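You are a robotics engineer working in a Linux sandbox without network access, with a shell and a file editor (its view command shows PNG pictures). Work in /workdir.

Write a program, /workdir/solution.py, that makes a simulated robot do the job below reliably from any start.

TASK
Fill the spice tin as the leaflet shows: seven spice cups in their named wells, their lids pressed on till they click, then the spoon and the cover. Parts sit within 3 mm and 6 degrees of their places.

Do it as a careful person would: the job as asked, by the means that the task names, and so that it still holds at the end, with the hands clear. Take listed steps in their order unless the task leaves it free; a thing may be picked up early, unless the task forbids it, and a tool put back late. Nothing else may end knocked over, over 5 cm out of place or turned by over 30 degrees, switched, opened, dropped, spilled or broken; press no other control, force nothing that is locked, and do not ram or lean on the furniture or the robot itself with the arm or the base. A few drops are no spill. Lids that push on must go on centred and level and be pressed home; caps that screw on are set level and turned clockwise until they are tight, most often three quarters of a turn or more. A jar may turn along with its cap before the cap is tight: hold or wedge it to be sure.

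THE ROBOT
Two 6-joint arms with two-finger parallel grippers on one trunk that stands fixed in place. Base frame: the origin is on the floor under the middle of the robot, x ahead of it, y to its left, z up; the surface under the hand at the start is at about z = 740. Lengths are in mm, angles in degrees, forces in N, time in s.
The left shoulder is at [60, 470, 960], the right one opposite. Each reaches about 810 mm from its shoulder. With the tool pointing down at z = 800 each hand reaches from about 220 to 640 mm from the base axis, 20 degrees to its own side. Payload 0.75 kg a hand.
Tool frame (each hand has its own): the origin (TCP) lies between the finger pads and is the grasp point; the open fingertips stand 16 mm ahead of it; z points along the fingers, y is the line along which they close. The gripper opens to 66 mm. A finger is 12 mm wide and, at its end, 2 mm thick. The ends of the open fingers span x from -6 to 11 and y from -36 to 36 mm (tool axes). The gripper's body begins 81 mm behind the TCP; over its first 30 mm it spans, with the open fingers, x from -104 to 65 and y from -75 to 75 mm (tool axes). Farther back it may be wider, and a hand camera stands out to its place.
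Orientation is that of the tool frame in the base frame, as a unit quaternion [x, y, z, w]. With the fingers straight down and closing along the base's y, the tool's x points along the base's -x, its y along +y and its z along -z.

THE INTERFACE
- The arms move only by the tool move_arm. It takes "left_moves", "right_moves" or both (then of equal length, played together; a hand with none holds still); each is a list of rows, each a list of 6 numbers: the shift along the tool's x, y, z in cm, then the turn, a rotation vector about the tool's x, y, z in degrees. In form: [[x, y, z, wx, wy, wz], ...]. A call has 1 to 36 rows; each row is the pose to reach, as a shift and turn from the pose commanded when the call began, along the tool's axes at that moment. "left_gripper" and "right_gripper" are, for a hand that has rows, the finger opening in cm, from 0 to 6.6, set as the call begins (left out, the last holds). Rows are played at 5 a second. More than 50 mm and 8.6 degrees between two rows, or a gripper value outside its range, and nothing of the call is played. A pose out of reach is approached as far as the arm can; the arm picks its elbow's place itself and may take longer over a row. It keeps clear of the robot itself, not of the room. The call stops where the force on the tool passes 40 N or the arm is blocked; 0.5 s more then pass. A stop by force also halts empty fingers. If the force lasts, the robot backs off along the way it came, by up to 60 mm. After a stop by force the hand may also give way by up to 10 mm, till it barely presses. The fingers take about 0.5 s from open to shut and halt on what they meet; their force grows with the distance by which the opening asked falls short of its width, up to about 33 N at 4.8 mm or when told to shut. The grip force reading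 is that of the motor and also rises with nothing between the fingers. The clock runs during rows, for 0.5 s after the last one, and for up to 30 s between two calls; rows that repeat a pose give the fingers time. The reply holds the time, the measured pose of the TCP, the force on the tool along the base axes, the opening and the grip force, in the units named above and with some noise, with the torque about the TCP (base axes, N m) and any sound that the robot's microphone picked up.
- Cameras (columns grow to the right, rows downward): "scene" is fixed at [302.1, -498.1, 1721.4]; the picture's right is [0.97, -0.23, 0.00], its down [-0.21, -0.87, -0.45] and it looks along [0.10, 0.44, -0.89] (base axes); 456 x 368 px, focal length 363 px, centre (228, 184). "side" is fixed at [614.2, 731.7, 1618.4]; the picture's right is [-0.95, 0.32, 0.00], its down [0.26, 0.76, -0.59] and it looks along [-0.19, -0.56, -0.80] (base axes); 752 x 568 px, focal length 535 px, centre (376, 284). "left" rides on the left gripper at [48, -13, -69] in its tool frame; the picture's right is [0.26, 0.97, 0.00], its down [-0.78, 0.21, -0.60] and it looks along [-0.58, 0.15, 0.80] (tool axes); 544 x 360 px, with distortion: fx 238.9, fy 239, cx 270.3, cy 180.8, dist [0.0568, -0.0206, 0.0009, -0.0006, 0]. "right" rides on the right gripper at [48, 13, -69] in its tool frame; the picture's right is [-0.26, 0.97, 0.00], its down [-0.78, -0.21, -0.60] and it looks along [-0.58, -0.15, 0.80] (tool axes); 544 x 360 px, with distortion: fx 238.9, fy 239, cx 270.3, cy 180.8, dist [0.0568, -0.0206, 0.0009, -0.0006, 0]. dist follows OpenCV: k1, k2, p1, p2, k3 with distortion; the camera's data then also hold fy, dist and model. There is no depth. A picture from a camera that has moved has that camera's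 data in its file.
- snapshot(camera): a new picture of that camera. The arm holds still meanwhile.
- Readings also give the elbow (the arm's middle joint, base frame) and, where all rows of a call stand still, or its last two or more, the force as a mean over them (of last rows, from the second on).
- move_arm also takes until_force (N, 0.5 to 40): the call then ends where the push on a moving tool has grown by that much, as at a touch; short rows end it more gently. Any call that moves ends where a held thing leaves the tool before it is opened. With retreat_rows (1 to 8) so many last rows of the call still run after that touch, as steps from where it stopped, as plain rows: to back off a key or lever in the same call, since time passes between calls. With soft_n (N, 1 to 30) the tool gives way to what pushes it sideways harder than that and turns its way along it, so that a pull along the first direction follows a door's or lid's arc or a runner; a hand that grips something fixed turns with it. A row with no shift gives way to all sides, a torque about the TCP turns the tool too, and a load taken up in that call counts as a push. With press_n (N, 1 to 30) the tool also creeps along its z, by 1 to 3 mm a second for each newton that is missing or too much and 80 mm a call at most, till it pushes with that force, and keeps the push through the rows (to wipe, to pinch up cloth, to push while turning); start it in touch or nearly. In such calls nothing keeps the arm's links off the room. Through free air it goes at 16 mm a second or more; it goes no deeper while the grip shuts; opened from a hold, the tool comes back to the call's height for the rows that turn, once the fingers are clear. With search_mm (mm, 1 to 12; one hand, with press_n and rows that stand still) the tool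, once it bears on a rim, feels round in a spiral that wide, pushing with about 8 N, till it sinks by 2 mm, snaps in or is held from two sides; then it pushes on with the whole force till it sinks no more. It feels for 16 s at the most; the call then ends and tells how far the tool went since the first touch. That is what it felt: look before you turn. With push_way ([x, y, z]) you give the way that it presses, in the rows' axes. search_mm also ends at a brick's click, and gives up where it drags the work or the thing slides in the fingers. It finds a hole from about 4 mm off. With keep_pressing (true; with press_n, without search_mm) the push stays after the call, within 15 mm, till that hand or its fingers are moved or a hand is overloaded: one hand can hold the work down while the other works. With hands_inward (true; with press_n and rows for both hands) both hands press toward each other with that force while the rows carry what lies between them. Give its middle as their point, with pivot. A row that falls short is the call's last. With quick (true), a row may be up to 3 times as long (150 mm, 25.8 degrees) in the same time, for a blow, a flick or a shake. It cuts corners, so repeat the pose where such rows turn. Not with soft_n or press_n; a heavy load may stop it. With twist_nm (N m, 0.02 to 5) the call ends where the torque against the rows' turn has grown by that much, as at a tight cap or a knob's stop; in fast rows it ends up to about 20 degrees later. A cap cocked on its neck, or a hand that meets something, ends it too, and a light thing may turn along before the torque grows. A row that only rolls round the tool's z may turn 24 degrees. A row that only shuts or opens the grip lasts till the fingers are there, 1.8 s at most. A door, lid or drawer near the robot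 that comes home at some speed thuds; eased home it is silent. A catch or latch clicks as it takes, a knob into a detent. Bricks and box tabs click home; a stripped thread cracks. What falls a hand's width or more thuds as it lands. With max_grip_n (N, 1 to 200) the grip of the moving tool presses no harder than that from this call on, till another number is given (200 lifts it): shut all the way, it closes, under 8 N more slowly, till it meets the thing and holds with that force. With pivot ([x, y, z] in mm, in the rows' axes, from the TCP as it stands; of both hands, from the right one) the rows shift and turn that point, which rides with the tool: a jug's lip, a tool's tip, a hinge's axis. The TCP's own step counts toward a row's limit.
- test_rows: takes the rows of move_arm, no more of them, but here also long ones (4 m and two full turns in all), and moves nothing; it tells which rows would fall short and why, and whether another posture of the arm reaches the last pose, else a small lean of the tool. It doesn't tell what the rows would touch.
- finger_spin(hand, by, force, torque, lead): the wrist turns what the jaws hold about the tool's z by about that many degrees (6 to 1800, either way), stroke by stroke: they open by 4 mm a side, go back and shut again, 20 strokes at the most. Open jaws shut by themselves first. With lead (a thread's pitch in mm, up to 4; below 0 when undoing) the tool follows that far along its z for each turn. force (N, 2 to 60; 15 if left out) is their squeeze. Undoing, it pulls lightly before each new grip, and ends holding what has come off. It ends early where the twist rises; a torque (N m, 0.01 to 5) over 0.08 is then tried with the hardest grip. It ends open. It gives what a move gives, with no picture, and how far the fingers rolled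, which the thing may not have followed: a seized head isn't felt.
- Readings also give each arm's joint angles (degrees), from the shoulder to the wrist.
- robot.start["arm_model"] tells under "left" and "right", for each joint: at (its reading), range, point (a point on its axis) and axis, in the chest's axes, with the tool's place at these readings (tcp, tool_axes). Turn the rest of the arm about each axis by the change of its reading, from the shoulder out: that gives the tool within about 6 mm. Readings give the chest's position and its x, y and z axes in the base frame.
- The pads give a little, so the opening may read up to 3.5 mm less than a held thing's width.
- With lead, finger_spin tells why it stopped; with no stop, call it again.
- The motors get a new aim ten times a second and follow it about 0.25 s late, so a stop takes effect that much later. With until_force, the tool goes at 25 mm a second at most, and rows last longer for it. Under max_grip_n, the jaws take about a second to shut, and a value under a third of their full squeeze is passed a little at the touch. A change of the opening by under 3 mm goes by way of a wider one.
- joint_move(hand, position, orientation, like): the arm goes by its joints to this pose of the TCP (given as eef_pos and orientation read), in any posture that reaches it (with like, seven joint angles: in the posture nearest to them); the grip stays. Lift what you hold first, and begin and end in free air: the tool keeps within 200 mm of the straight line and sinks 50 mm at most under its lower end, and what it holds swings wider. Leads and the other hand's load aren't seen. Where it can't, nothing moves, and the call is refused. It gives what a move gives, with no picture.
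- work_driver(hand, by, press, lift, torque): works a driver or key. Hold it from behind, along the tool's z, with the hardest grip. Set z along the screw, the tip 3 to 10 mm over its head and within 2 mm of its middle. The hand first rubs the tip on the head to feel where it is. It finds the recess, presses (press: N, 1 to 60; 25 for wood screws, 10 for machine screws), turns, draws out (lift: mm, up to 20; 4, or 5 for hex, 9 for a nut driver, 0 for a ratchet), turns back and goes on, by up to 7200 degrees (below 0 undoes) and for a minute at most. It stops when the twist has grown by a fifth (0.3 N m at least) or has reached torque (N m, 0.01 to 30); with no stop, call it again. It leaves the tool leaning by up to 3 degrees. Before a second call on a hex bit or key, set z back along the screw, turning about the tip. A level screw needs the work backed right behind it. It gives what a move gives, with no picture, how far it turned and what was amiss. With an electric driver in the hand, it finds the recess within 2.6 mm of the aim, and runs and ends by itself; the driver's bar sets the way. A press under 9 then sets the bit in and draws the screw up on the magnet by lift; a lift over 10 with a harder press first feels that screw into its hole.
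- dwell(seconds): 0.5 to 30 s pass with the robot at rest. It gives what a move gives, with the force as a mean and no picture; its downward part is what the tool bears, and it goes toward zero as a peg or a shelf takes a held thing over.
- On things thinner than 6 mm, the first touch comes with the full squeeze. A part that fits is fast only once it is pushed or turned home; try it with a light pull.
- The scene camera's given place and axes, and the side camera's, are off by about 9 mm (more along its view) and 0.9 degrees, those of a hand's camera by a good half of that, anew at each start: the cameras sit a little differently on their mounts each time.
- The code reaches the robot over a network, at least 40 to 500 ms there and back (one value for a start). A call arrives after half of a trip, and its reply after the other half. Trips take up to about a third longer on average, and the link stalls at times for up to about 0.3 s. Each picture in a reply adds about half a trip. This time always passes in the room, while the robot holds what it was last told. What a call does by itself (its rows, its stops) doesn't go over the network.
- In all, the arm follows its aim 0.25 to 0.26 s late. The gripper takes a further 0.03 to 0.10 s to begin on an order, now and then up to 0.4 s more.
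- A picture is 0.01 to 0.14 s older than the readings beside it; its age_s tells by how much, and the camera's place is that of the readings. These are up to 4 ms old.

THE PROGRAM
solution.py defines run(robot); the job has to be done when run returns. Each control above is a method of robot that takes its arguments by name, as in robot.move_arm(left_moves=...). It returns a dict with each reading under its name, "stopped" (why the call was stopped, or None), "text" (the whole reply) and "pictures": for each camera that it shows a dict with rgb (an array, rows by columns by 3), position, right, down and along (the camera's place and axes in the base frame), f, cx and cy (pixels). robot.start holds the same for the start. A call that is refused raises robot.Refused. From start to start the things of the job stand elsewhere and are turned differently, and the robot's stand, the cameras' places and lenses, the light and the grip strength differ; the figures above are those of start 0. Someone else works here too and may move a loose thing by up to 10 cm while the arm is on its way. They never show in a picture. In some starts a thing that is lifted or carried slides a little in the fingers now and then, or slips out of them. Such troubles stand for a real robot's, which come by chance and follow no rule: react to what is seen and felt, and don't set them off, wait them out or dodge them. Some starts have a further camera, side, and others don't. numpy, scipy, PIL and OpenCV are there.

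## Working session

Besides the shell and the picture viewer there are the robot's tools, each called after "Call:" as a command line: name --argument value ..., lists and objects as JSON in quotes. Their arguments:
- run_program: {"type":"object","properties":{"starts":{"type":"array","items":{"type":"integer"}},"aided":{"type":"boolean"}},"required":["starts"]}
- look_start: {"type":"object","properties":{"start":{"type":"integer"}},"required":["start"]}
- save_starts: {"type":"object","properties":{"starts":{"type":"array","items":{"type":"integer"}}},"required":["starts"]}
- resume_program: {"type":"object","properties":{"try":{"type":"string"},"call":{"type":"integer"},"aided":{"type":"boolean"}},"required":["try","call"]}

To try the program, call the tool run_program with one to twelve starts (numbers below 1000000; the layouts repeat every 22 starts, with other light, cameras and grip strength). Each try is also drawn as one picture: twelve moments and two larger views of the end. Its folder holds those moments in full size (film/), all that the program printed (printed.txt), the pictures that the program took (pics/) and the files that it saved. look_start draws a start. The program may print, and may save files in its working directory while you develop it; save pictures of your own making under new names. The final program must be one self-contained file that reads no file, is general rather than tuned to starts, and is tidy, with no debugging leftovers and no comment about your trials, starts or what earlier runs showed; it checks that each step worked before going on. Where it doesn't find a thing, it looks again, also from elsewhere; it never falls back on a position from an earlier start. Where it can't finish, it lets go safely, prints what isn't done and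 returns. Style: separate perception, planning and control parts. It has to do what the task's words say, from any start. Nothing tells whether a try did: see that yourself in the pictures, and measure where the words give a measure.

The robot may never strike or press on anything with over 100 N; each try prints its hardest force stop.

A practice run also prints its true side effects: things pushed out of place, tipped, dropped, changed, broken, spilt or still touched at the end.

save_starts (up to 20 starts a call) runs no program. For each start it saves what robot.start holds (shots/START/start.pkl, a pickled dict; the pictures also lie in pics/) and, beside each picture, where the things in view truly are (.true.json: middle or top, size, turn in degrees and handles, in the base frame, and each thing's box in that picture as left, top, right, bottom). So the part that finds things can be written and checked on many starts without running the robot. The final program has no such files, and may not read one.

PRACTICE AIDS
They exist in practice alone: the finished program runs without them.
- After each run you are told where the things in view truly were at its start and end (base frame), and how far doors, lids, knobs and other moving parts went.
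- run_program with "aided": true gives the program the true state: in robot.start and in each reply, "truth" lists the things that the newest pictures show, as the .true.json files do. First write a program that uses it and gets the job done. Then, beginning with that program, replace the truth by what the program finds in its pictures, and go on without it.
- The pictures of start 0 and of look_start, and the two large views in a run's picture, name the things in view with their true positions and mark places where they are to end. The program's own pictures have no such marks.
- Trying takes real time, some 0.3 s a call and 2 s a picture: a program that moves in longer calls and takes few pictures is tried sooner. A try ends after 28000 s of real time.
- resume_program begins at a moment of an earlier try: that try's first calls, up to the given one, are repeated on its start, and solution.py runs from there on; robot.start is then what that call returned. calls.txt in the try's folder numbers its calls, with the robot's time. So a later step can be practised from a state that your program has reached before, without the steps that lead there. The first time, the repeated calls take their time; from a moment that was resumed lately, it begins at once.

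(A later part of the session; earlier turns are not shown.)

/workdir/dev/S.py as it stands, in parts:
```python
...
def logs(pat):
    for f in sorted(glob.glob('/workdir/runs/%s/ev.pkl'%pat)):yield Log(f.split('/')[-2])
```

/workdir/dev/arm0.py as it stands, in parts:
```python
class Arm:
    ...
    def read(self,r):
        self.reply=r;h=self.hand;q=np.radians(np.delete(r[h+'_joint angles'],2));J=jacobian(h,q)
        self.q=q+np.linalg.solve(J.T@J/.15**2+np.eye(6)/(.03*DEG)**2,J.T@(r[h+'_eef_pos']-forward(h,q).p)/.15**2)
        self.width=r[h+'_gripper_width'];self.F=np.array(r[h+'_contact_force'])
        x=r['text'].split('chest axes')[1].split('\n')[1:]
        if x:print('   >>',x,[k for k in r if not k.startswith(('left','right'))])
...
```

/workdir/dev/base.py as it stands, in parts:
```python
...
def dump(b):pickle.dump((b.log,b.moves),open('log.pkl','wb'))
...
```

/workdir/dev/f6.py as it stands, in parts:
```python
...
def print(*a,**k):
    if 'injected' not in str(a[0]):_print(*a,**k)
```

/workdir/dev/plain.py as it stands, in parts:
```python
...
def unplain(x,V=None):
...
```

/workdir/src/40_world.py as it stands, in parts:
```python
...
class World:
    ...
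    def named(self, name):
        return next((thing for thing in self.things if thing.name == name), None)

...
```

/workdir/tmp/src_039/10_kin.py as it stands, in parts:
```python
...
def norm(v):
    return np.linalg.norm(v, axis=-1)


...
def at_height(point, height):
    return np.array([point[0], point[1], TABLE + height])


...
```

```bash
cd /workdir/dev && cat > t73.py <<'E'
from P import *
import re
out=[]
for L in logs(sys.argv[1]+'_*'):
    T=open('/workdir/runs/%s/trace.txt'%L.name).read().split('\n');drops=[int(l.split()[1]) for l in T if '## DROP' in l or ('**' in l and 'left the tool' in l)]
    for c in drops:
        b=[e for e in L.ev if e['name']=='bring' and e['call']<=c][-1];name=unplain(b['args'][1]).name
        k=next(k for k,e in enumerate(L.ev) if e['call']>=c and e['name'] in('find_again','check'));e=L.ev[k]
        if e['name']=='check' and not e.get('out'):k=next(k for k,e in enumerate(L.ev) if e['call']>=c and e['name']=='find_again');e=L.ev[k]
        w=unplain(e['world']);nx=next((x for x in L.ev[k+1:] if 'world' in x),None);idx=list(range(e['pic']+1,(nx['pic'] if nx else len(L.pics)-1)+1))
        t=[t for i in idx[:3] for t in L.pics[i]['truth'] if t['name']==name+' cup']
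        if not t:continue
        t=t[-1];tt=[x for i in range(idx[0]+1) for x in L.pics[i]['truth'] if x['name']=='spice tin'][-1];c3=np.array(t['centre'])-at_height(tt['centre'],0)+w.tin.p
        got=nx and unplain(nx['world']).named(name)
        print(L.name[9:],name[:4],e['name'][0],'d%.0f z%.0f t%d'%(norm((c3-w.tin.p)[:2]),c3[2]-761,t['tilt']),'' if not got else 'miss%.0f z%.0f%s'%(norm((got.foot-c3)[:2]),got.foot[2]-740,' F'*(got.facing is not None)),end=' | ')
        if e['name']!='check':out.append((L.name,name,e['world'],idx,c3,t))
pickle.dump(out,open('/workdir/tmp/drops%s.pkl'%sys.argv[1],'wb'))
E
python t73.py 040
```

```text
1 gara f d23 z18 t0 miss1 z19 | 1 card f d139 z11 t39 miss8 z0 | 1 chil f d68 z4 t0 miss1 z5 | 1 turm f d21 z46 t0 miss2 z48 | 1 mace f d69 z12 t25 miss10 z12 | 1 cori f d188 z6 t90 miss204 z24 | 1 must c d69 z4 t0  | 12 gara f d69 z4 t0 miss2 z6 | 12 card f d69 z14 t72 miss1 z0 | 12 chil f d70 z15 t66 miss119 z0 | 12 turm f d212 z0 t180 miss241 z0 | 12 mace c d69 z4 t0  | 12 cori c d68 z4 t0  | 12 must f d73 z46 t0 miss1 z47 | 14 gara f d164 z6 t90 miss145 z4 | 14 card c d69 z4 t0  | 14 chil c d69 z4 t0  | 14 turm f d1 z12 t89 miss63 z19 | 14 mace f d67 z4 t0 miss3 z6 | 14 cori c d68 z4 t0  | 14 must f d127 z21 t34 miss7 z0 | 14 must f d144 z9 t74  | 19 gara c d1 z4 t0  | 19 card c d69 z4 t0  | 19 chil f d42 z46 t0 miss0 z47 | 19 turm c d69 z4 t0  | 19 mace f d161 z6 t90 miss155 z18 | 19 cori f d60 z18 t0 miss1 z19 | 19 must f d73 z15 t41 miss110 z33 | 19 must f d224 z6 t90 miss1 z0 F | 20 gara f d68 z13 t29 miss6 z13 | 20 card c d69 z4 t0  | 20 chil c d68 z4 t0  | 20 turm c d67 z4 t0  | 20 mace f d70 z15 t41 miss63 z16 | 20 cori f d134 z11 t51 miss66 z7 | 20 must f d185 z6 t90 miss172 z24 | 3 gara c d1 z4 t0  | 3 card c d68 z4 t0  |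 3 chil c d69 z4 t0  | 3 turm f d45 z46 t0 miss0 z46 | 3 mace c d69 z4 t0  | 3 cori f d59 z18 t0 miss1 z19 | 3 must f d72 z15 t39 miss15 z14 | 7 gara c d1 z4 t0  | 7 card c d68 z4 t0  | 7 chil f d69 z4 t0 miss2 z6 | 7 turm c d67 z4 t0  | 7 mace c d68 z4 t0  | 7 cori f d68 z4 t0 miss2 z6 | 7 must f d181 z6 t90 miss173 z17 | 8 gara c d1 z4 t0  | 8 card f d68 z13 t27 miss259 z0 F | 8 chil f d72 z15 t68 miss20 z0 | 8 turm f d184 z6 t90 miss5 z0 F | 8 mace c d68 z4 t0  | 8 cori f d72 z15 t43 miss39 z43 | 8 must c d68 z4 t0  | 
```

```bash
cd /workdir; ls src dev tmp | head -220; wc -l src/*
```

```text
dev:
H.py
M.py
P.py
Q.py
S.py
arm0.py
base.py
build.sh
common.py
ed.py
f.py
f2.py
f3.py
f4.py
f5.py
f6.py
fing.py
fit0.py
fit1.py
h.py
keys.py
kin.py
last.sh
lint.py
plain.py
r48.sh
recal.py
rz.py
sl.py
st.py
t.py
t1.py
t10.py
t11.py
t12.py
t13.py
t14.py
t15.py
t16.py
t17.py
t18.py
t19.py
t2.py
t20.py
t21.py
t22.py
t23.py
t24.py
t25.py
t26.py
t3.py
t30.py
t31.py
t32.py
t33.py
t34.py
t35.py
t36.py
t37.py
t38.py
t39.py
t4.py
t40.py
t41.py
t42.py
t43.py
t44.py
t45.py
t46.py
t47.py
t48.py
t49.py
t5.py
t50.py
t51.py
t52.py
t53.py
t6.py
t60.py
t61.py
t62.py
t63.py
t64.py
t65.py
t66.py
t67.py
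t68.py
t69.py
t7.py
t70.py
t71.py
t72.py
t73.py
t8.py
t9.py
x.py
x2.py

src:
00_head.py
10_kin.py
15_shapes.py
20_view.py
25_fit.py
30_tin.py
35_spot.py
40_world.py
50_paths.py
55_plan.py
60_arm.py
65_scout.py
70_job.py

tmp:
a.png
a.txt
a180.png
a190.png
a200.png
b.png
b.txt
bad0.pkl
bad1.pkl
brings.pkl
c200.pkl
cov.pkl
drops040.pkl
fit0.pkl
fit1.pkl
last036.png
o0
o1
o48
o_0_0.0
o_0_0.1
o_1.6_0.0
o_1.6_0.1
spice.pkl
src_033
src_036
src_039
src_bak1
src_before_exposure
src_before_righting
stock.pkl
tinset.pkl
worlds.pkl
worlds0.pkl
worlds1.pkl
   15 src/00_head.py
  153 src/10_kin.py
   88 src/15_shapes.py
   93 src/20_view.py
  116 src/25_fit.py
  143 src/30_tin.py
  211 src/35_spot.py
  150 src/40_world.py
  113 src/50_paths.py
  291 src/55_plan.py
  152 src/60_arm.py
  119 src/65_scout.py
  321 src/70_job.py
 1965 total
```

```bash
cd /workdir; diff -ru tmp/src_039 src
```

```text
diff -ru tmp/src_039/15_shapes.py src/15_shapes.py
--- tmp/src_039/15_shapes.py	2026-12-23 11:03:44.768525858 +0000
+++ src/15_shapes.py	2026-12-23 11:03:44.792851377 +0000
@@ -73,7 +73,7 @@
 CUP = Shape(26.5, 42, solids=((26.5, 42),), rings=((24, 42), (26.5, 42)),
             patches=((-1, 17, 38, 0.5, 0.1), (40, 50, 20, 0.1, 0.35)),
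             grip=Grip(tip=26, depth=7, wide=66, loose=59, squeeze=24, held=(47, 55), weight=0.5))
-FAR_CUP = CUP._replace(grip=CUP.grip._replace(wide=63, squeeze=10, held=(44, 55)))
+FAR_CUP = CUP._replace(grip=CUP.grip._replace(tip=30, wide=63, squeeze=10, held=(44, 55)))
 FALLEN_CUP = Shape(34, 53, grip=Grip(tip=18, depth=7, wide=66, loose=66, squeeze=24, held=(36, 55), weight=0.5))
 LID = Shape(27, 23, solids=((27, 8), (7.5, 23)), rings=((5.1, 23), (7, 20.5)), faint_rings=((23, 4.5), (26.8, 7.5)),
             patches=((-1, 4, 23, 0.6, 0.15), (10, 22, 15, 0.2, 0.65), (30, 38, 0, 0.3, 0.7)),
diff -ru tmp/src_039/35_spot.py src/35_spot.py
--- tmp/src_039/35_spot.py	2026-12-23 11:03:44.768512318 +0000
+++ src/35_spot.py	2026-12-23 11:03:44.791445437 +0000
@@ -111,38 +111,37 @@
     return fit_edges(view, circles(shape.rings), Pose(grid[i, j] + UP * rises[k]), doubt, free, (1.5, 1, 0.6, 0.4))
 
 
-def spot_propped_cover(views, around, reach):
-    """Seeks the cover within `reach` of a point, tilted as it is when an edge of it rests on something.
+def spot_propped(views, shape, around, reach):
+    """Seeks a cup or the cover by its brim within `reach` of a point, raised and tilted by what it may rest on.
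 
-    Gives the foot that it would have if it hung upright from where its knob is; or None.
+    Gives the feet that those found would have if they hung upright from where they are gripped, the surest first.
     """
     def is_sound(fit):
-        lowest = fit.pose(ring(24) * COVER.radius - top)[:, 2].min() - TABLE
-        return fit.support > 0.55 and fit.seen > 0.3 and tilt_of(fit.pose) < 25 * DEG and -8 < lowest < 55
+        lowest = fit.pose(ring(24) * shape.radius - top)[:, 2].min() - TABLE
+        return fit.support > 0.55 and fit.seen > 0.3 and tilt_of(fit.pose) < 3.5 * step and -8 < lowest < 55
 
-    top, brim, guesses = UP * 70, [(radius, 0) for radius, _ in COVER.rings[:2]], []
-    plane = plan_grid((0, 0), reach + COVER.radius + 9, 3.0) - UP * TABLE
-    tilts = np.vstack([np.zeros(3), ring(6) * 7, ring(12) * 14]) * DEG
-    for view, tilt, rise in itertools.product(views, tilts, range(-8, 49, 8)):
-        grid = Pose(at_height(around, rise) + top, rot(tilt))(plane)
+    top, brim, guesses = UP * shape.rings[0][1], [(radius, 0) for radius, _ in shape.rings[:2]], []
+    cell, step = (3.0, 7 * DEG) if shape is COVER else (1.1, 12 * DEG)
+    plane = plan_grid((0, 0), reach + shape.radius + 9, cell) - UP * TABLE
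+    for view, tilt, rise in itertools.product(views, np.vstack([0 * UP, ring(6), ring(12) * 2]), range(-8, 57, 8)):
+        grid = Pose(at_height(around, rise) + top, rot(tilt * step))(plane)
         scores = ring_map(view, grid, brim, view.free) * (norm(plane) < reach)
-        guesses.append((scores.max(), view, Pose(grid.reshape(-1, 3)[scores.argmax()], rot(tilt))))
-    fits = [fit_edges(view, circles(COVER.rings) - top, guess, spread(10, 10, 5), scales=(3, 3, 2, 1.2, 0.8, 0.5, 0.4))
-            for _, view, guess in sorted(guesses, key=lambda guess: -guess[0])[:20]]
-    fit = max(filter(is_sound, fits), key=lambda fit: fit.support * fit.seen, default=None)
-    if fit is None:
-        return None
-    foot = fit.pose(UP * 12) - UP * 12 - top
-    return foot if foot[2] > TABLE + 4 else at_height(foot, 0)
+        peaks = (scores > 0.15) & (scores == maximum_filter(scores, 20))
+        guesses += [(score, view, Pose(point, rot(tilt * step))) for score, point in zip(scores[peaks], grid[peaks])]
+    fits = [fit_edges(view, circles(shape.rings) - top, guess, spread(10, 10, 8), scales=(cell, cell, 1.2, 0.8, 0.5, 0.4))
+            for _, view, guess in sorted(guesses, key=lambda guess: -guess[0])[:300]]
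+    middle = UP * (shape.grip.tip + shape.grip.depth)
+    feet = [fit.pose(middle - top) - middle for fit in sorted(filter(is_sound, fits), key=lambda f: -f.support * f.seen)]
+    return [foot if foot[2] > TABLE + 4 else at_height(foot, 0) for foot in feet]
 
 
 def pinpoint(view, shape, foot, within):
     """Just where a part stands, if that is near a point; or None."""
     fit = fit_part(view, shape._replace(rings=shape.rings + shape.faint_rings), foot, 40, doubt=spread(3, 1, 0.01))
-    propped = spot_propped_cover([view], foot, 30) if shape is COVER and fit.support < 0.7 else None
-    if propped is not None:
-        return propped if norm(propped - foot) < within else None
-    return np.r_[fit.pose.p[:2], foot[2]] if fit.support > 0.3 and norm(fit.pose.p - foot) < within else None
+    feet = [np.r_[fit.pose.p[:2], foot[2]]] if fit.support > 0.3 else []
+    if fit.support < 0.7 and (shape is COVER or foot[2] > TABLE):
+        feet = spot_propped([view], shape, foot, 30)[:1] + feet
+    return next((found for found in feet if norm(found - foot) < within), None)
 
 
 def spot_fallen_cup(views, colour, table, grid, vacant):
diff -ru tmp/src_039/40_world.py src/40_world.py
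--- tmp/src_039/40_world.py	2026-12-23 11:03:44.768388768 +0000
+++ src/40_world.py	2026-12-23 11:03:44.791878407 +0000
@@ -111,21 +111,21 @@
     def locate(self, thing, views):
         """Tells whether the views show a thing anywhere, and takes note of where.
 
-        A cup may have fallen over, and the cover may be propped up.
+        A cup or the cover may have landed on something, and a cup on its side.
         """
         spots = spot_in_all(views, thing.shape, self.table)
         score, foot = next((s for s in spots if self.could_be(thing, s.point, views)), (0, None))
+        if thing.shape in (CUP, COVER) and score < 0.55:
+            for propped in spot_propped(views[:6], thing.shape, thing.foot, 120):
+                if self.looks_like(thing, propped, views):
+                    thing.foot, thing.facing = propped, None
+                    return True
         if thing.shape is CUP and score < 0.55 and views:
             grid = plan_grid(thing.foot, 360, 2.0)
             pose = spot_fallen_cup(views, LABEL_COLOURS[thing.name], self.table, grid, self.room_at(grid, thing) > -3)
             if pose:
                 thing.foot, thing.facing = pose.p, bearing(pose.R[:, 0])
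                 return True
-        if thing.shape is COVER and score < 0.55:
-            propped = spot_propped_cover(views[:6], thing.foot, 120)
-            if propped is not None:
-                thing.foot = propped
-                return True
         if score > 0.4:
             thing.foot, thing.facing = foot, None
         return score > 0.4
@@ -140,9 +140,11 @@
 
     def could_be(self, thing, foot, views):
         """Whether a part of the thing's shape, seen at this place, is that very thing."""
-        if self.room_at(foot, but=thing) < thing.shape.radius - 20:
-            return False
+        return self.room_at(foot, but=thing) > thing.shape.radius - 20 and self.looks_like(thing, foot, views)
+
+    def looks_like(self, thing, foot, views):
         if thing.shape is not CUP:
             return True
-        misfits = spice_misfits(views, foot)
-        return min(self.all_of(CUP), key=lambda cup: misfits.get(cup.name, NO_SPICE)) is thing
+        misfits, rivals = spice_misfits(views, foot), [cup.name for cup in self.all_of(CUP)]
+        is_seated = any(norm(foot - self.tin(WELLS[name] + UP * WELL_FLOOR)) < 15 for name in self.filled)
+        return not is_seated and min(rivals, key=lambda name: misfits.get(name, NO_SPICE)) == thing.name
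diff -ru tmp/src_039/55_plan.py src/55_plan.py
--- tmp/src_039/55_plan.py	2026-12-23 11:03:44.768332338 +0000
+++ src/55_plan.py	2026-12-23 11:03:44.792546587 +0000
@@ -146,7 +146,7 @@
     def route(self, thing, place):
         """The leg to do next for a thing: straight to its place, or else to a spot on the way."""
         leg = self.direct(thing, place)
-        if thing.shape is COVER and thing.foot[2] > TABLE:      # it would hang askew, and is better laid flat first
+        if thing.foot[2] > TABLE:      # it may hang askew in the fingers, and is better set down level first
             leg = leg._replace(cost=leg.cost + 100)
         return leg if leg.cost < 25 or thing.shape is SPOON else cheapest([leg, self.relay(thing, place)])
 
@@ -220,7 +220,7 @@
         outward = bearing(cup.foot - shoulder(hand))
         slide = max((-40 * heading(outward + veer * DEG) for veer in (0, -20, 20, -40, 40, -60, 60)),
                     key=lambda way: min(self.world.room_at(cup.foot + way, but=cup), CUP.radius + 12))
-        for short, swing, lean in itertools.product(range(19), range(-12, 13, 3), range(42, 53, 2)):
+        for short, swing, lean in itertools.product(range(19), range(-12, 13, 3), range(42, 55)):
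             head = outward + swing * DEG
             stances = [(cup.foot - short * heading(head) + s * slide, head, (lean - 10 * s) * DEG) for s in (0, 0.5, 1)]
             cost = max(self.stance_cost(hand, FAR_CUP, *stance, FAR_CUP.grip.wide) for stance in stances)
diff -ru tmp/src_039/70_job.py src/70_job.py
--- tmp/src_039/70_job.py	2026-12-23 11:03:44.768440978 +0000
+++ src/70_job.py	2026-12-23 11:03:44.793234057 +0000
@@ -121,9 +121,10 @@
             raise Setback("the fingers got no proper hold")
 
     def stand_up(self, cup):
-        """Looks how a fallen cup has come to rest, and turns it unless it stands by now."""
+        """Turns a fallen cup, once another look has shown it lying at the same place."""
+        last = cup.foot
         self.scout.find_again(cup)
-        if cup.facing is None:
+        if cup.facing is None or norm(cup.foot - last) > 20:
             return
         turn = Planner(self.world).righting(cup)
         if turn.cost == np.inf:
@@ -266,9 +267,9 @@
         else:
             fit = fit_part(view, shape, foot, 8, rises=(0, 5, 10), doubt=spread(3, 3, 3))
             seated = fit.support > 0.55 and norm(fit.pose.p - foot) < 4 and tilt_of(fit.pose) * shape.radius < 2.5
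-            foot = fit.pose.p if fit.support > 0.55 else at_height(foot, 0)
         if not seated:
-            self.world.set_down(thing, foot)
+            self.world.set_down(thing, at_height(foot, 0))
+            self.scout.find_again(thing)
         return seated
 
     def holds(self):
@@ -282,9 +283,11 @@
     def recover(self):
         """After a setback: gets the hand into free air, finds what it has lost, and plans anew for what it holds."""
         arm = self.arm
-        lost = self.hold.thing if self.hold and not self.holds() else None
+        lost = self.hold if self.hold and not self.holds() else None
         if lost:
-            self.world.set_down(lost, at_height(arm.pose.p, 0))
+            place = lost.leg.place
+            may_be_in = place.in_tin and norm((arm.pose.p - self.world.tin(place.foot))[:2]) < 25
+            self.world.set_down(lost.thing, at_height(arm.pose.p, 0), may_be_in and lost.thing.shape is not LID)
             self.hold, arm.load = None, 0
         arm.relax()
         if not self.hold:
@@ -292,7 +295,9 @@
         arm.line(aloft(arm.pose), step=12, learn=False)
         arm.get_in_step()
         if lost:
-            self.scout.find_again(lost)
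+            arm.set_fingers(66)
+            if not lost.thing.in_place:
+                self.scout.find_again(lost.thing)
         elif self.hold:
             planner, place = Planner(self.world), self.hold.leg.place
             leg = planner.onward(self.hold, place) if place.in_tin else NO_LEG
```

```bash
cd /workdir; cat src/15_shapes.py src/20_view.py src/25_fit.py
```

```text
# ======================================================================================================================
# The shapes of the hand and of the parts
# ======================================================================================================================

def finger_slice(z):
    """Points round a finger's cross-section, in the tool frame, with y counted outward from its pad."""
    half_width, thickness = 6 + (16 - z) * 0.215, 2 + (16 - z) * 0.41
    return [[3 + k * half_width, y, z] for k in (-1, 0, 1) for y in (0, thickness)]


FINGER_ROOT = [[x, y, z] for x, y in ((-24, 0), (-24, 24), (24, 1), (30, 4), (30, 24)) for z in (-48, -60)]
FINGER_PARTS = (np.array(finger_slice(16) + finger_slice(-40)), np.array(finger_slice(-40) + FINGER_ROOT))
FINGER = np.array(sum((finger_slice(z) for z in (16, 12, 8, 4, 0, -5, -10, -18, -28, -40)), FINGER_ROOT))
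HAND_BODY = np.array([[x, y, z] for x, z in ((-99, -96), (-108, -117), (-60, -113)) for y in (-21, 0, 21)]
                     + [[x, y, -81] for x in (-35, 0, 35) for y in (-75, -50, -25, 0, 25, 50, 75)]
                     + [[65, y, z] for y in (-35, 0, 35) for z in (-60, -100)], float)


def finger_edges(opening):
    """The four straight edges that outline the open fingers in the hand's camera."""
    lines = [np.linspace(*ends, 26) + [0, opening / 2, 0]
             for ends in (([9.0, 3.1, 12], [14.85, 18.9, -20]), ([-3.4, 0.15, 8], [-15.35, 3.45, -25]))]
    return np.vstack([np.stack([line[:-1], line[1:]], axis=1) * [1, side, 1] for line in lines for side in (-1, 1)])


def hand_points(opening):
    finger = FINGER + [0, opening / 2, 0]
    return np.vstack([finger, finger * [1, -1, 1], HAND_BODY])


def circle(radius, height, centre=(0, 0, 0)):
    """The edge of a level circle, as pairs of points close together."""
    outward = ring(int(np.clip(radius * 1.5, 28, 150)))
    points = centre + outward * radius + UP * height
    return np.stack([points, points + 0.1 * np.cross(UP, outward)], axis=1)


def circles(rings, centre=(0, 0, 0)):
    return np.vstack([circle(radius, height, centre) for radius, height in rings])


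def cylinder(radius, height):
    return np.vstack([ring(24) * radius, ring(24) * radius + UP * height])


# The wells in the leaflet's order, in the tin's frame, and the colours of their labels.
WELLS = {"garam masala": np.zeros(3), "cardamom": 68 * heading(120 * DEG), "chilli": 68 * heading(60 * DEG),
         "turmeric": 68 * heading(0), "mace": 68 * heading(300 * DEG), "coriander": 68 * heading(240 * DEG),
         "mustard": 68 * heading(180 * DEG)}
LABEL_COLOURS = {"garam masala": (138, 86, 65), "cardamom": (95, 148, 74), "chilli": (211, 72, 60),
                 "turmeric": (244, 198, 73), "mace": (240, 137, 73), "coriander": (217, 186, 135),
                 "mustard": (68, 62, 58)}
WOOD_COLOUR, STEEL_COLOUR = (192, 144, 95), (185, 175, 170)
SOCKET = np.array([0.0, -89.0, 0.0])
LABEL_RADIUS, WELL_RADIUS, WELL_FLOOR, WELL_TOP = 25.6, 27.5, 4.0, 16.0
WELL_RINGS = ((WELL_RADIUS, WELL_TOP), (28.8, 17.8))
RIM_RINGS = ((108.7, 27.8), (110.9, 28.4))
SOCKET_RINGS = ((5.0, 38.7), (9.0, 40.0))

TIN_RADIUS, RIM_RADIUS, TRAY_TOP, LID_SEAT = 116.0, 109.8, 18.0, 41.0

# How a part is held: the fingertips' height over its foot, how far behind the tips its middle lies, the openings to
# reach round it and to let it go, the squeeze (N), the openings that mean it is held, and its weight (N).
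Grip = namedtuple("Grip", "tip depth wide loose squeeze held weight")

# A round part. `solids` are the (radius, height) of cylinders that enclose it, `rings` those of its plain edges and
# `faint_rings` those of its edges of glass. Each of the `patches` (inner radius, outer radius, height, a, b) speaks
# against the part where the share a of it looks like the table, and for it at the share b. The spoon is found by its
# stand, and measured from the stand's foot.
Shape = namedtuple("Shape", "radius height grip solids rings faint_rings patches", defaults=[()] * 4)
CUP = Shape(26.5, 42, solids=((26.5, 42),), rings=((24, 42), (26.5, 42)),
            patches=((-1, 17, 38, 0.5, 0.1), (40, 50, 20, 0.1, 0.35)),
            grip=Grip(tip=26, depth=7, wide=66, loose=59, squeeze=24, held=(47, 55), weight=0.5))
FAR_CUP = CUP._replace(grip=CUP.grip._replace(tip=30, wide=63, squeeze=10, held=(44, 55)))
FALLEN_CUP = Shape(34, 53, grip=Grip(tip=18, depth=7, wide=66, loose=66, squeeze=24, held=(36, 55), weight=0.5))
LID = Shape(27, 23, solids=((27, 8), (7.5, 23)), rings=((5.1, 23), (7, 20.5)), faint_rings=((23, 4.5), (26.8, 7.5)),
            patches=((-1, 4, 23, 0.6, 0.15), (10, 22, 15, 0.2, 0.65), (30, 38, 0, 0.3, 0.7)),
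            grip=Grip(tip=8.5, depth=4.5, wide=34, loose=26, squeeze=26, held=(10.5, 15.5), weight=0.1))
SPOON = Shape(22, 62, solids=((11, 62),), rings=((22, 6),),
              patches=((13, 20, 6, 0.6, 0.2), (26, 32, 3, 0.3, 0.7)),
              grip=Grip(tip=40, depth=7, wide=38, loose=30, squeeze=20, held=(4, 23), weight=0.1))
STAND = SPOON._replace(height=25, solids=((22, 6), (11, 25)))
COVER = Shape(116, 94, solids=((116, 70), (13, 94)), rings=((95, 70), (115.8, 69.5), (10, 94)),
              patches=((99, 112, 70, 0.7, 0.3),),
              grip=Grip(tip=74, depth=8, wide=50, loose=42, squeeze=200, held=(21, 29), weight=3.0))
RIM = Shape(1.2, 28.4, grip=Grip(tip=20.5, depth=2, wide=16, loose=16, squeeze=200, held=(-1, 6), weight=0))


# ======================================================================================================================
# Perception: pictures from the hand cameras
# ======================================================================================================================

MOUNT = {"left": Pose([47.9, -12.55, -69.57], rot(np.radians([-31.133, -23.982, 72.428]))),
         "right": Pose([47.63, 12.25, -69.61], rot(np.radians([-25.67, -33.345, 100.792])))}
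FINGER_COLOUR, USUAL_LEVEL = (36, 34, 31), 112


class Calibration:
    """What an arm's readings leave out: an offset of each joint, and how the camera sits on its mount."""

    def __init__(self, hand, errors=np.zeros(12)):
        self.hand = hand
        self.set(errors)

    def set(self, errors):
        self.errors = np.array(errors)
        self.offset, self.mount = self.errors[:6], MOUNT[self.hand].nudged(self.errors[6:])

    def tool(self, q):
        return forward(self.hand, q + self.offset)

    def camera(self, q):
        return self.tool(q) @ self.mount


def sample(image, pixels):
    """The image's values at an array of pixel places; zero outside it."""
    rows = pixels.reshape(len(pixels), -1, 2).astype(np.float32)
    return cv2.remap(image, rows, None, cv2.INTER_LINEAR).reshape(pixels.shape[:-1] + image.shape[2:])


def least_pale(colours, percent):
    """The mean of that share of the colours which has the least white in it."""
    return colours[colours.min(1) <= np.percentile(colours.min(1), percent)].mean(0)


class View:
    """One picture of a hand camera. `free` marks the pixels that the fingers leave uncovered."""

    def __init__(self, picture, calibration, opening):
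        self.calibration, self.opening = calibration, opening
        self.image = picture["rgb"].astype(np.float32)
        self.focal = np.array([picture["f"], picture.get("fy", picture["f"])])
        self.centre = np.array([picture["cx"], picture["cy"]])
        self.distortion = picture.get("dist", np.zeros(5))
        axes = rot(rot_vector(np.column_stack([picture["right"], picture["down"], picture["along"]])))
        self.q = inverse(calibration.hand, Pose(picture["position"], axes) @ MOUNT[calibration.hand].inverse())
        self.refresh()
        fingers = least_pale(self.image[self.free == 0], 70) / FINGER_COLOUR
        self.exposure = fingers / fingers.mean() * np.median(self.image.min(-1)[self.free > 0]) / USUAL_LEVEL

    def exposed(self, colours):
        """How colours come out in this picture: with the cast that the fingers show, and bleached if it is bright."""
        return np.minimum(colours * self.exposure, 255)

    def refresh(self):
        """Takes up the calibration as it now stands."""
        self.tool, self.camera = self.calibration.tool(self.q), self.calibration.camera(self.q)
        self.free = np.zeros(self.image.shape[:2], np.float32)
        self.free[2:-2, 2:-2] = 1
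        for side, part in itertools.product((-1, 1), FINGER_PARTS):
            self.free = self.without(self.tool((part + [0, self.opening / 2, 0]) * [1, side, 1]))

    def foreseen_from(self, tool):
        """A stand-in for the view from another pose of the tool: the same lens and fingers."""
        view = copy.copy(self)
        view.q = inverse(self.calibration.hand, tool) - self.calibration.offset
        view.tool, view.camera = tool, tool @ self.calibration.mount
        return view

    def without(self, corners):
        """The free pixels, less those that a convex body with these corners covers."""
        hull = cv2.convexHull(np.clip(self.project(corners), -20000, 20000).round().astype(np.int32))
        return cv2.polylines(cv2.fillConvexPoly(self.free.copy(), hull, 0), [hull], True, 0, 5)

    def project(self, points):
        seen = (points - self.camera.p) @ self.camera.R
        depth = np.maximum(seen[..., 2], 2)
        x, y = seen[..., 0] / depth, seen[..., 1] / depth
        k1, k2, p1, p2, k3 = self.distortion
        r2 = np.minimum(x * x + y * y, 2.2)
        gain = 1 + r2 * (k1 + r2 * (k2 + r2 * k3)) + 2 * np.clip(p1 * y + p2 * x, -0.1, 0.1)
        return np.stack([x * gain + p2 * r2, y * gain + p1 * r2], axis=-1) * self.focal + self.centre


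def refreshed(views):
    for view in views:
        view.refresh()
    return views


# ======================================================================================================================
# Perception: fitting a known shape to the edges in a picture
# ======================================================================================================================

Fit = namedtuple("Fit", "pose support seen information")


def tint(colours):
    """Colour coordinates that hardly change with the brightness of the light."""
    log = np.log(np.asarray(colours, np.float32) + 12)
    return np.stack([log[..., 0] - log[..., 1], log[..., 1] - log[..., 2], 0.35 * log.mean(-1)], axis=-1)


def colour_shares(image, colours):
    """For each of the colours, how surely each pixel shows it rather than another of them, or none."""
    tints = tint(image)
    odds = np.array([np.exp(-(norm(tints - tint(colour)) / 0.14) ** 2) for colour in colours])
    return odds / (odds.sum(0) + 0.002)


def disc_mean(image, radius, hole=-1):
    """The mean over a disc, or over a ring, round each pixel."""
    steps = np.arange(-int(radius), int(radius) + 1)
    distance = np.hypot(*np.meshgrid(steps, steps))
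    kernel = ((distance <= radius) & (distance > hole)).astype(np.float32)
    return cv2.filter2D(image.astype(np.float32), -1, kernel / kernel.sum())


def largest_patch(mask):
    _, labels = cv2.connectedComponents(cv2.morphologyEx(mask.astype(np.uint8), cv2.MORPH_OPEN, np.ones((3, 3))))
    return labels == 1 + np.argmax(np.bincount(labels.ravel(), minlength=2)[1:])


def spread(level, height, tilt_degrees, turn_degrees=0.01):
    """How far a pose may be off, in each of its six ways."""
    return np.array([level, level, height, tilt_degrees * DEG, tilt_degrees * DEG, turn_degrees * DEG])


def nearest_edges(view, edges, free, scale):
    """Seeks each expected edge along its normal. Gives the pixels found, the normals and a weight (-1: covered)."""
    pixels = view.project(edges)
    along, pixels = unit(pixels[:, 1] - pixels[:, 0]), pixels[:, 0]
    across = along[:, ::-1] * [-1, 1]
    reach = np.ceil(3 + 2.5 * scale)
    offsets = np.arange(-reach, reach + 0.1, 0.5)
    places = pixels[:, None] + across[:, None] * offsets[:, None]
    colours = sum(sample(view.image, places + k * along[:, None]) for k in (-1, 0, 1)) / 3
    slope = 2 * norm(gaussian_filter1d(colours, 1.1, axis=1, order=1))
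    before, peak, after = slope[:, :-2], slope[:, 1:-1], slope[:, 2:]
    found = offsets[1:-1] + 0.25 * np.clip((before - after) / np.minimum(before - 2 * peak + after, -1e-6), -1, 1)
    strength = np.where((peak > before) & (peak >= after) & (peak > 3), peak, 0)
    best = np.arange(len(edges)), np.argmax(strength * np.exp(-(found / (2.8 * scale)) ** 2), axis=1)
    weight = np.where(sample(free, places).min(1) > 0.99, np.minimum(strength[best] / 15, 1), -1)
    return pixels + across * found[best][:, None], across, weight


def fit_edges(view, edges, guess, doubt, free=None, scales=(1.2, 0.8, 0.5, 0.4)):
    """The pose near `guess` at which a shape's edges lie on those of the picture. `doubt` is a spread.

    Also tells which share of the edges can be seen, and which share of those was found.
    """
    x, prior, free = np.zeros(6), np.diag(doubt ** -2.0), view.free if free is None else free
    for scale in scales:
        pixels, across, weight = nearest_edges(view, guess.nudged(x)(edges), free, scale)

        def misses(nudge):
            return np.sum((view.project(guess.nudged(nudge)(edges[:, 0])) - pixels) * across, axis=1)

        J = slopes(misses, x)
        base = misses(x) - J @ x
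        for _ in range(6):
            trust = np.maximum(weight, 0) / (1 + ((base + J @ x) / scale) ** 2) ** 2
            information = J.T @ (J * trust[:, None]) + prior
            x = -np.linalg.solve(information, J.T @ (trust * base))
    seen = weight >= 0
    found = (weight > 0) & (abs(base + J @ x) < 0.7)
    return Fit(guess.nudged(x), found.sum() / max(seen.sum(), 1), seen.mean(), information)


def plan_grid(centre, reach, cell):
    """Points of a square grid on the table, x along the first axis."""
    steps = np.arange(-round(reach / cell), round(reach / cell) + 1) * cell
    x, y = np.meshgrid(centre[0] + steps, centre[1] + steps, indexing="ij")
    return np.dstack([x, y, np.full_like(x, TABLE)])


def sight_line(points, eye, height):
    """Where the lines from the points to the eye pass a level."""
    return points + (eye - points) * (height - points[..., 2:]) / (eye[2] - points[..., 2:])


def hidden_by(points, eye, foot, radius, height):
    """Which points an upright cylinder hides from the eye."""
    start, run = (points - foot)[..., :2], (sight_line(points, eye, foot[2] + height) - points)[..., :2]
    share = np.clip(-np.sum(start * run, -1) / np.maximum(np.sum(run * run, -1), 1e-9), 0, 1)
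    return (points[..., 2] < foot[2] + height - 1) & (norm(start + run * share[..., None]) < radius)


def ring_map(view, grid, rings, free):
    """For each point of a plan grid, how plainly the picture has edges along these level circles round it (to 1)."""
    cell, total = norm(grid[1, 0] - grid[0, 0]), 0
    for radius, height in rings:
        pixels = view.project(grid + UP * height)
        plan = cv2.GaussianBlur(sample(view.image, pixels), (0, 0), 0.6)
        shown = cv2.erode(sample(free, pixels), np.ones((3, 3)))
        gx, gy = cv2.Sobel(plan, -1, 0, 1) / 8, cv2.Sobel(plan, -1, 1, 0) / 8
        gain = shown / (cv2.blur(np.sum(gx * gx + gy * gy, -1), (5, 5)) + 12)
        steps = np.arange(-int(radius / cell) - 3, int(radius / cell) + 4)
        x, y = np.meshgrid(steps, steps, indexing="ij")
        band, angle = np.exp(-(np.hypot(x, y) - radius / cell) ** 2), 2 * np.arctan2(y, x)
        for field, pattern in ((gx * gx - gy * gy, np.cos(angle)), (2 * gx * gy, np.sin(angle))):
            kernel = band * pattern / band.sum()
            total = total + cv2.filter2D(field.sum(-1) * gain, -1, kernel, borderType=cv2.BORDER_CONSTANT)
    return total / len(rings)
```

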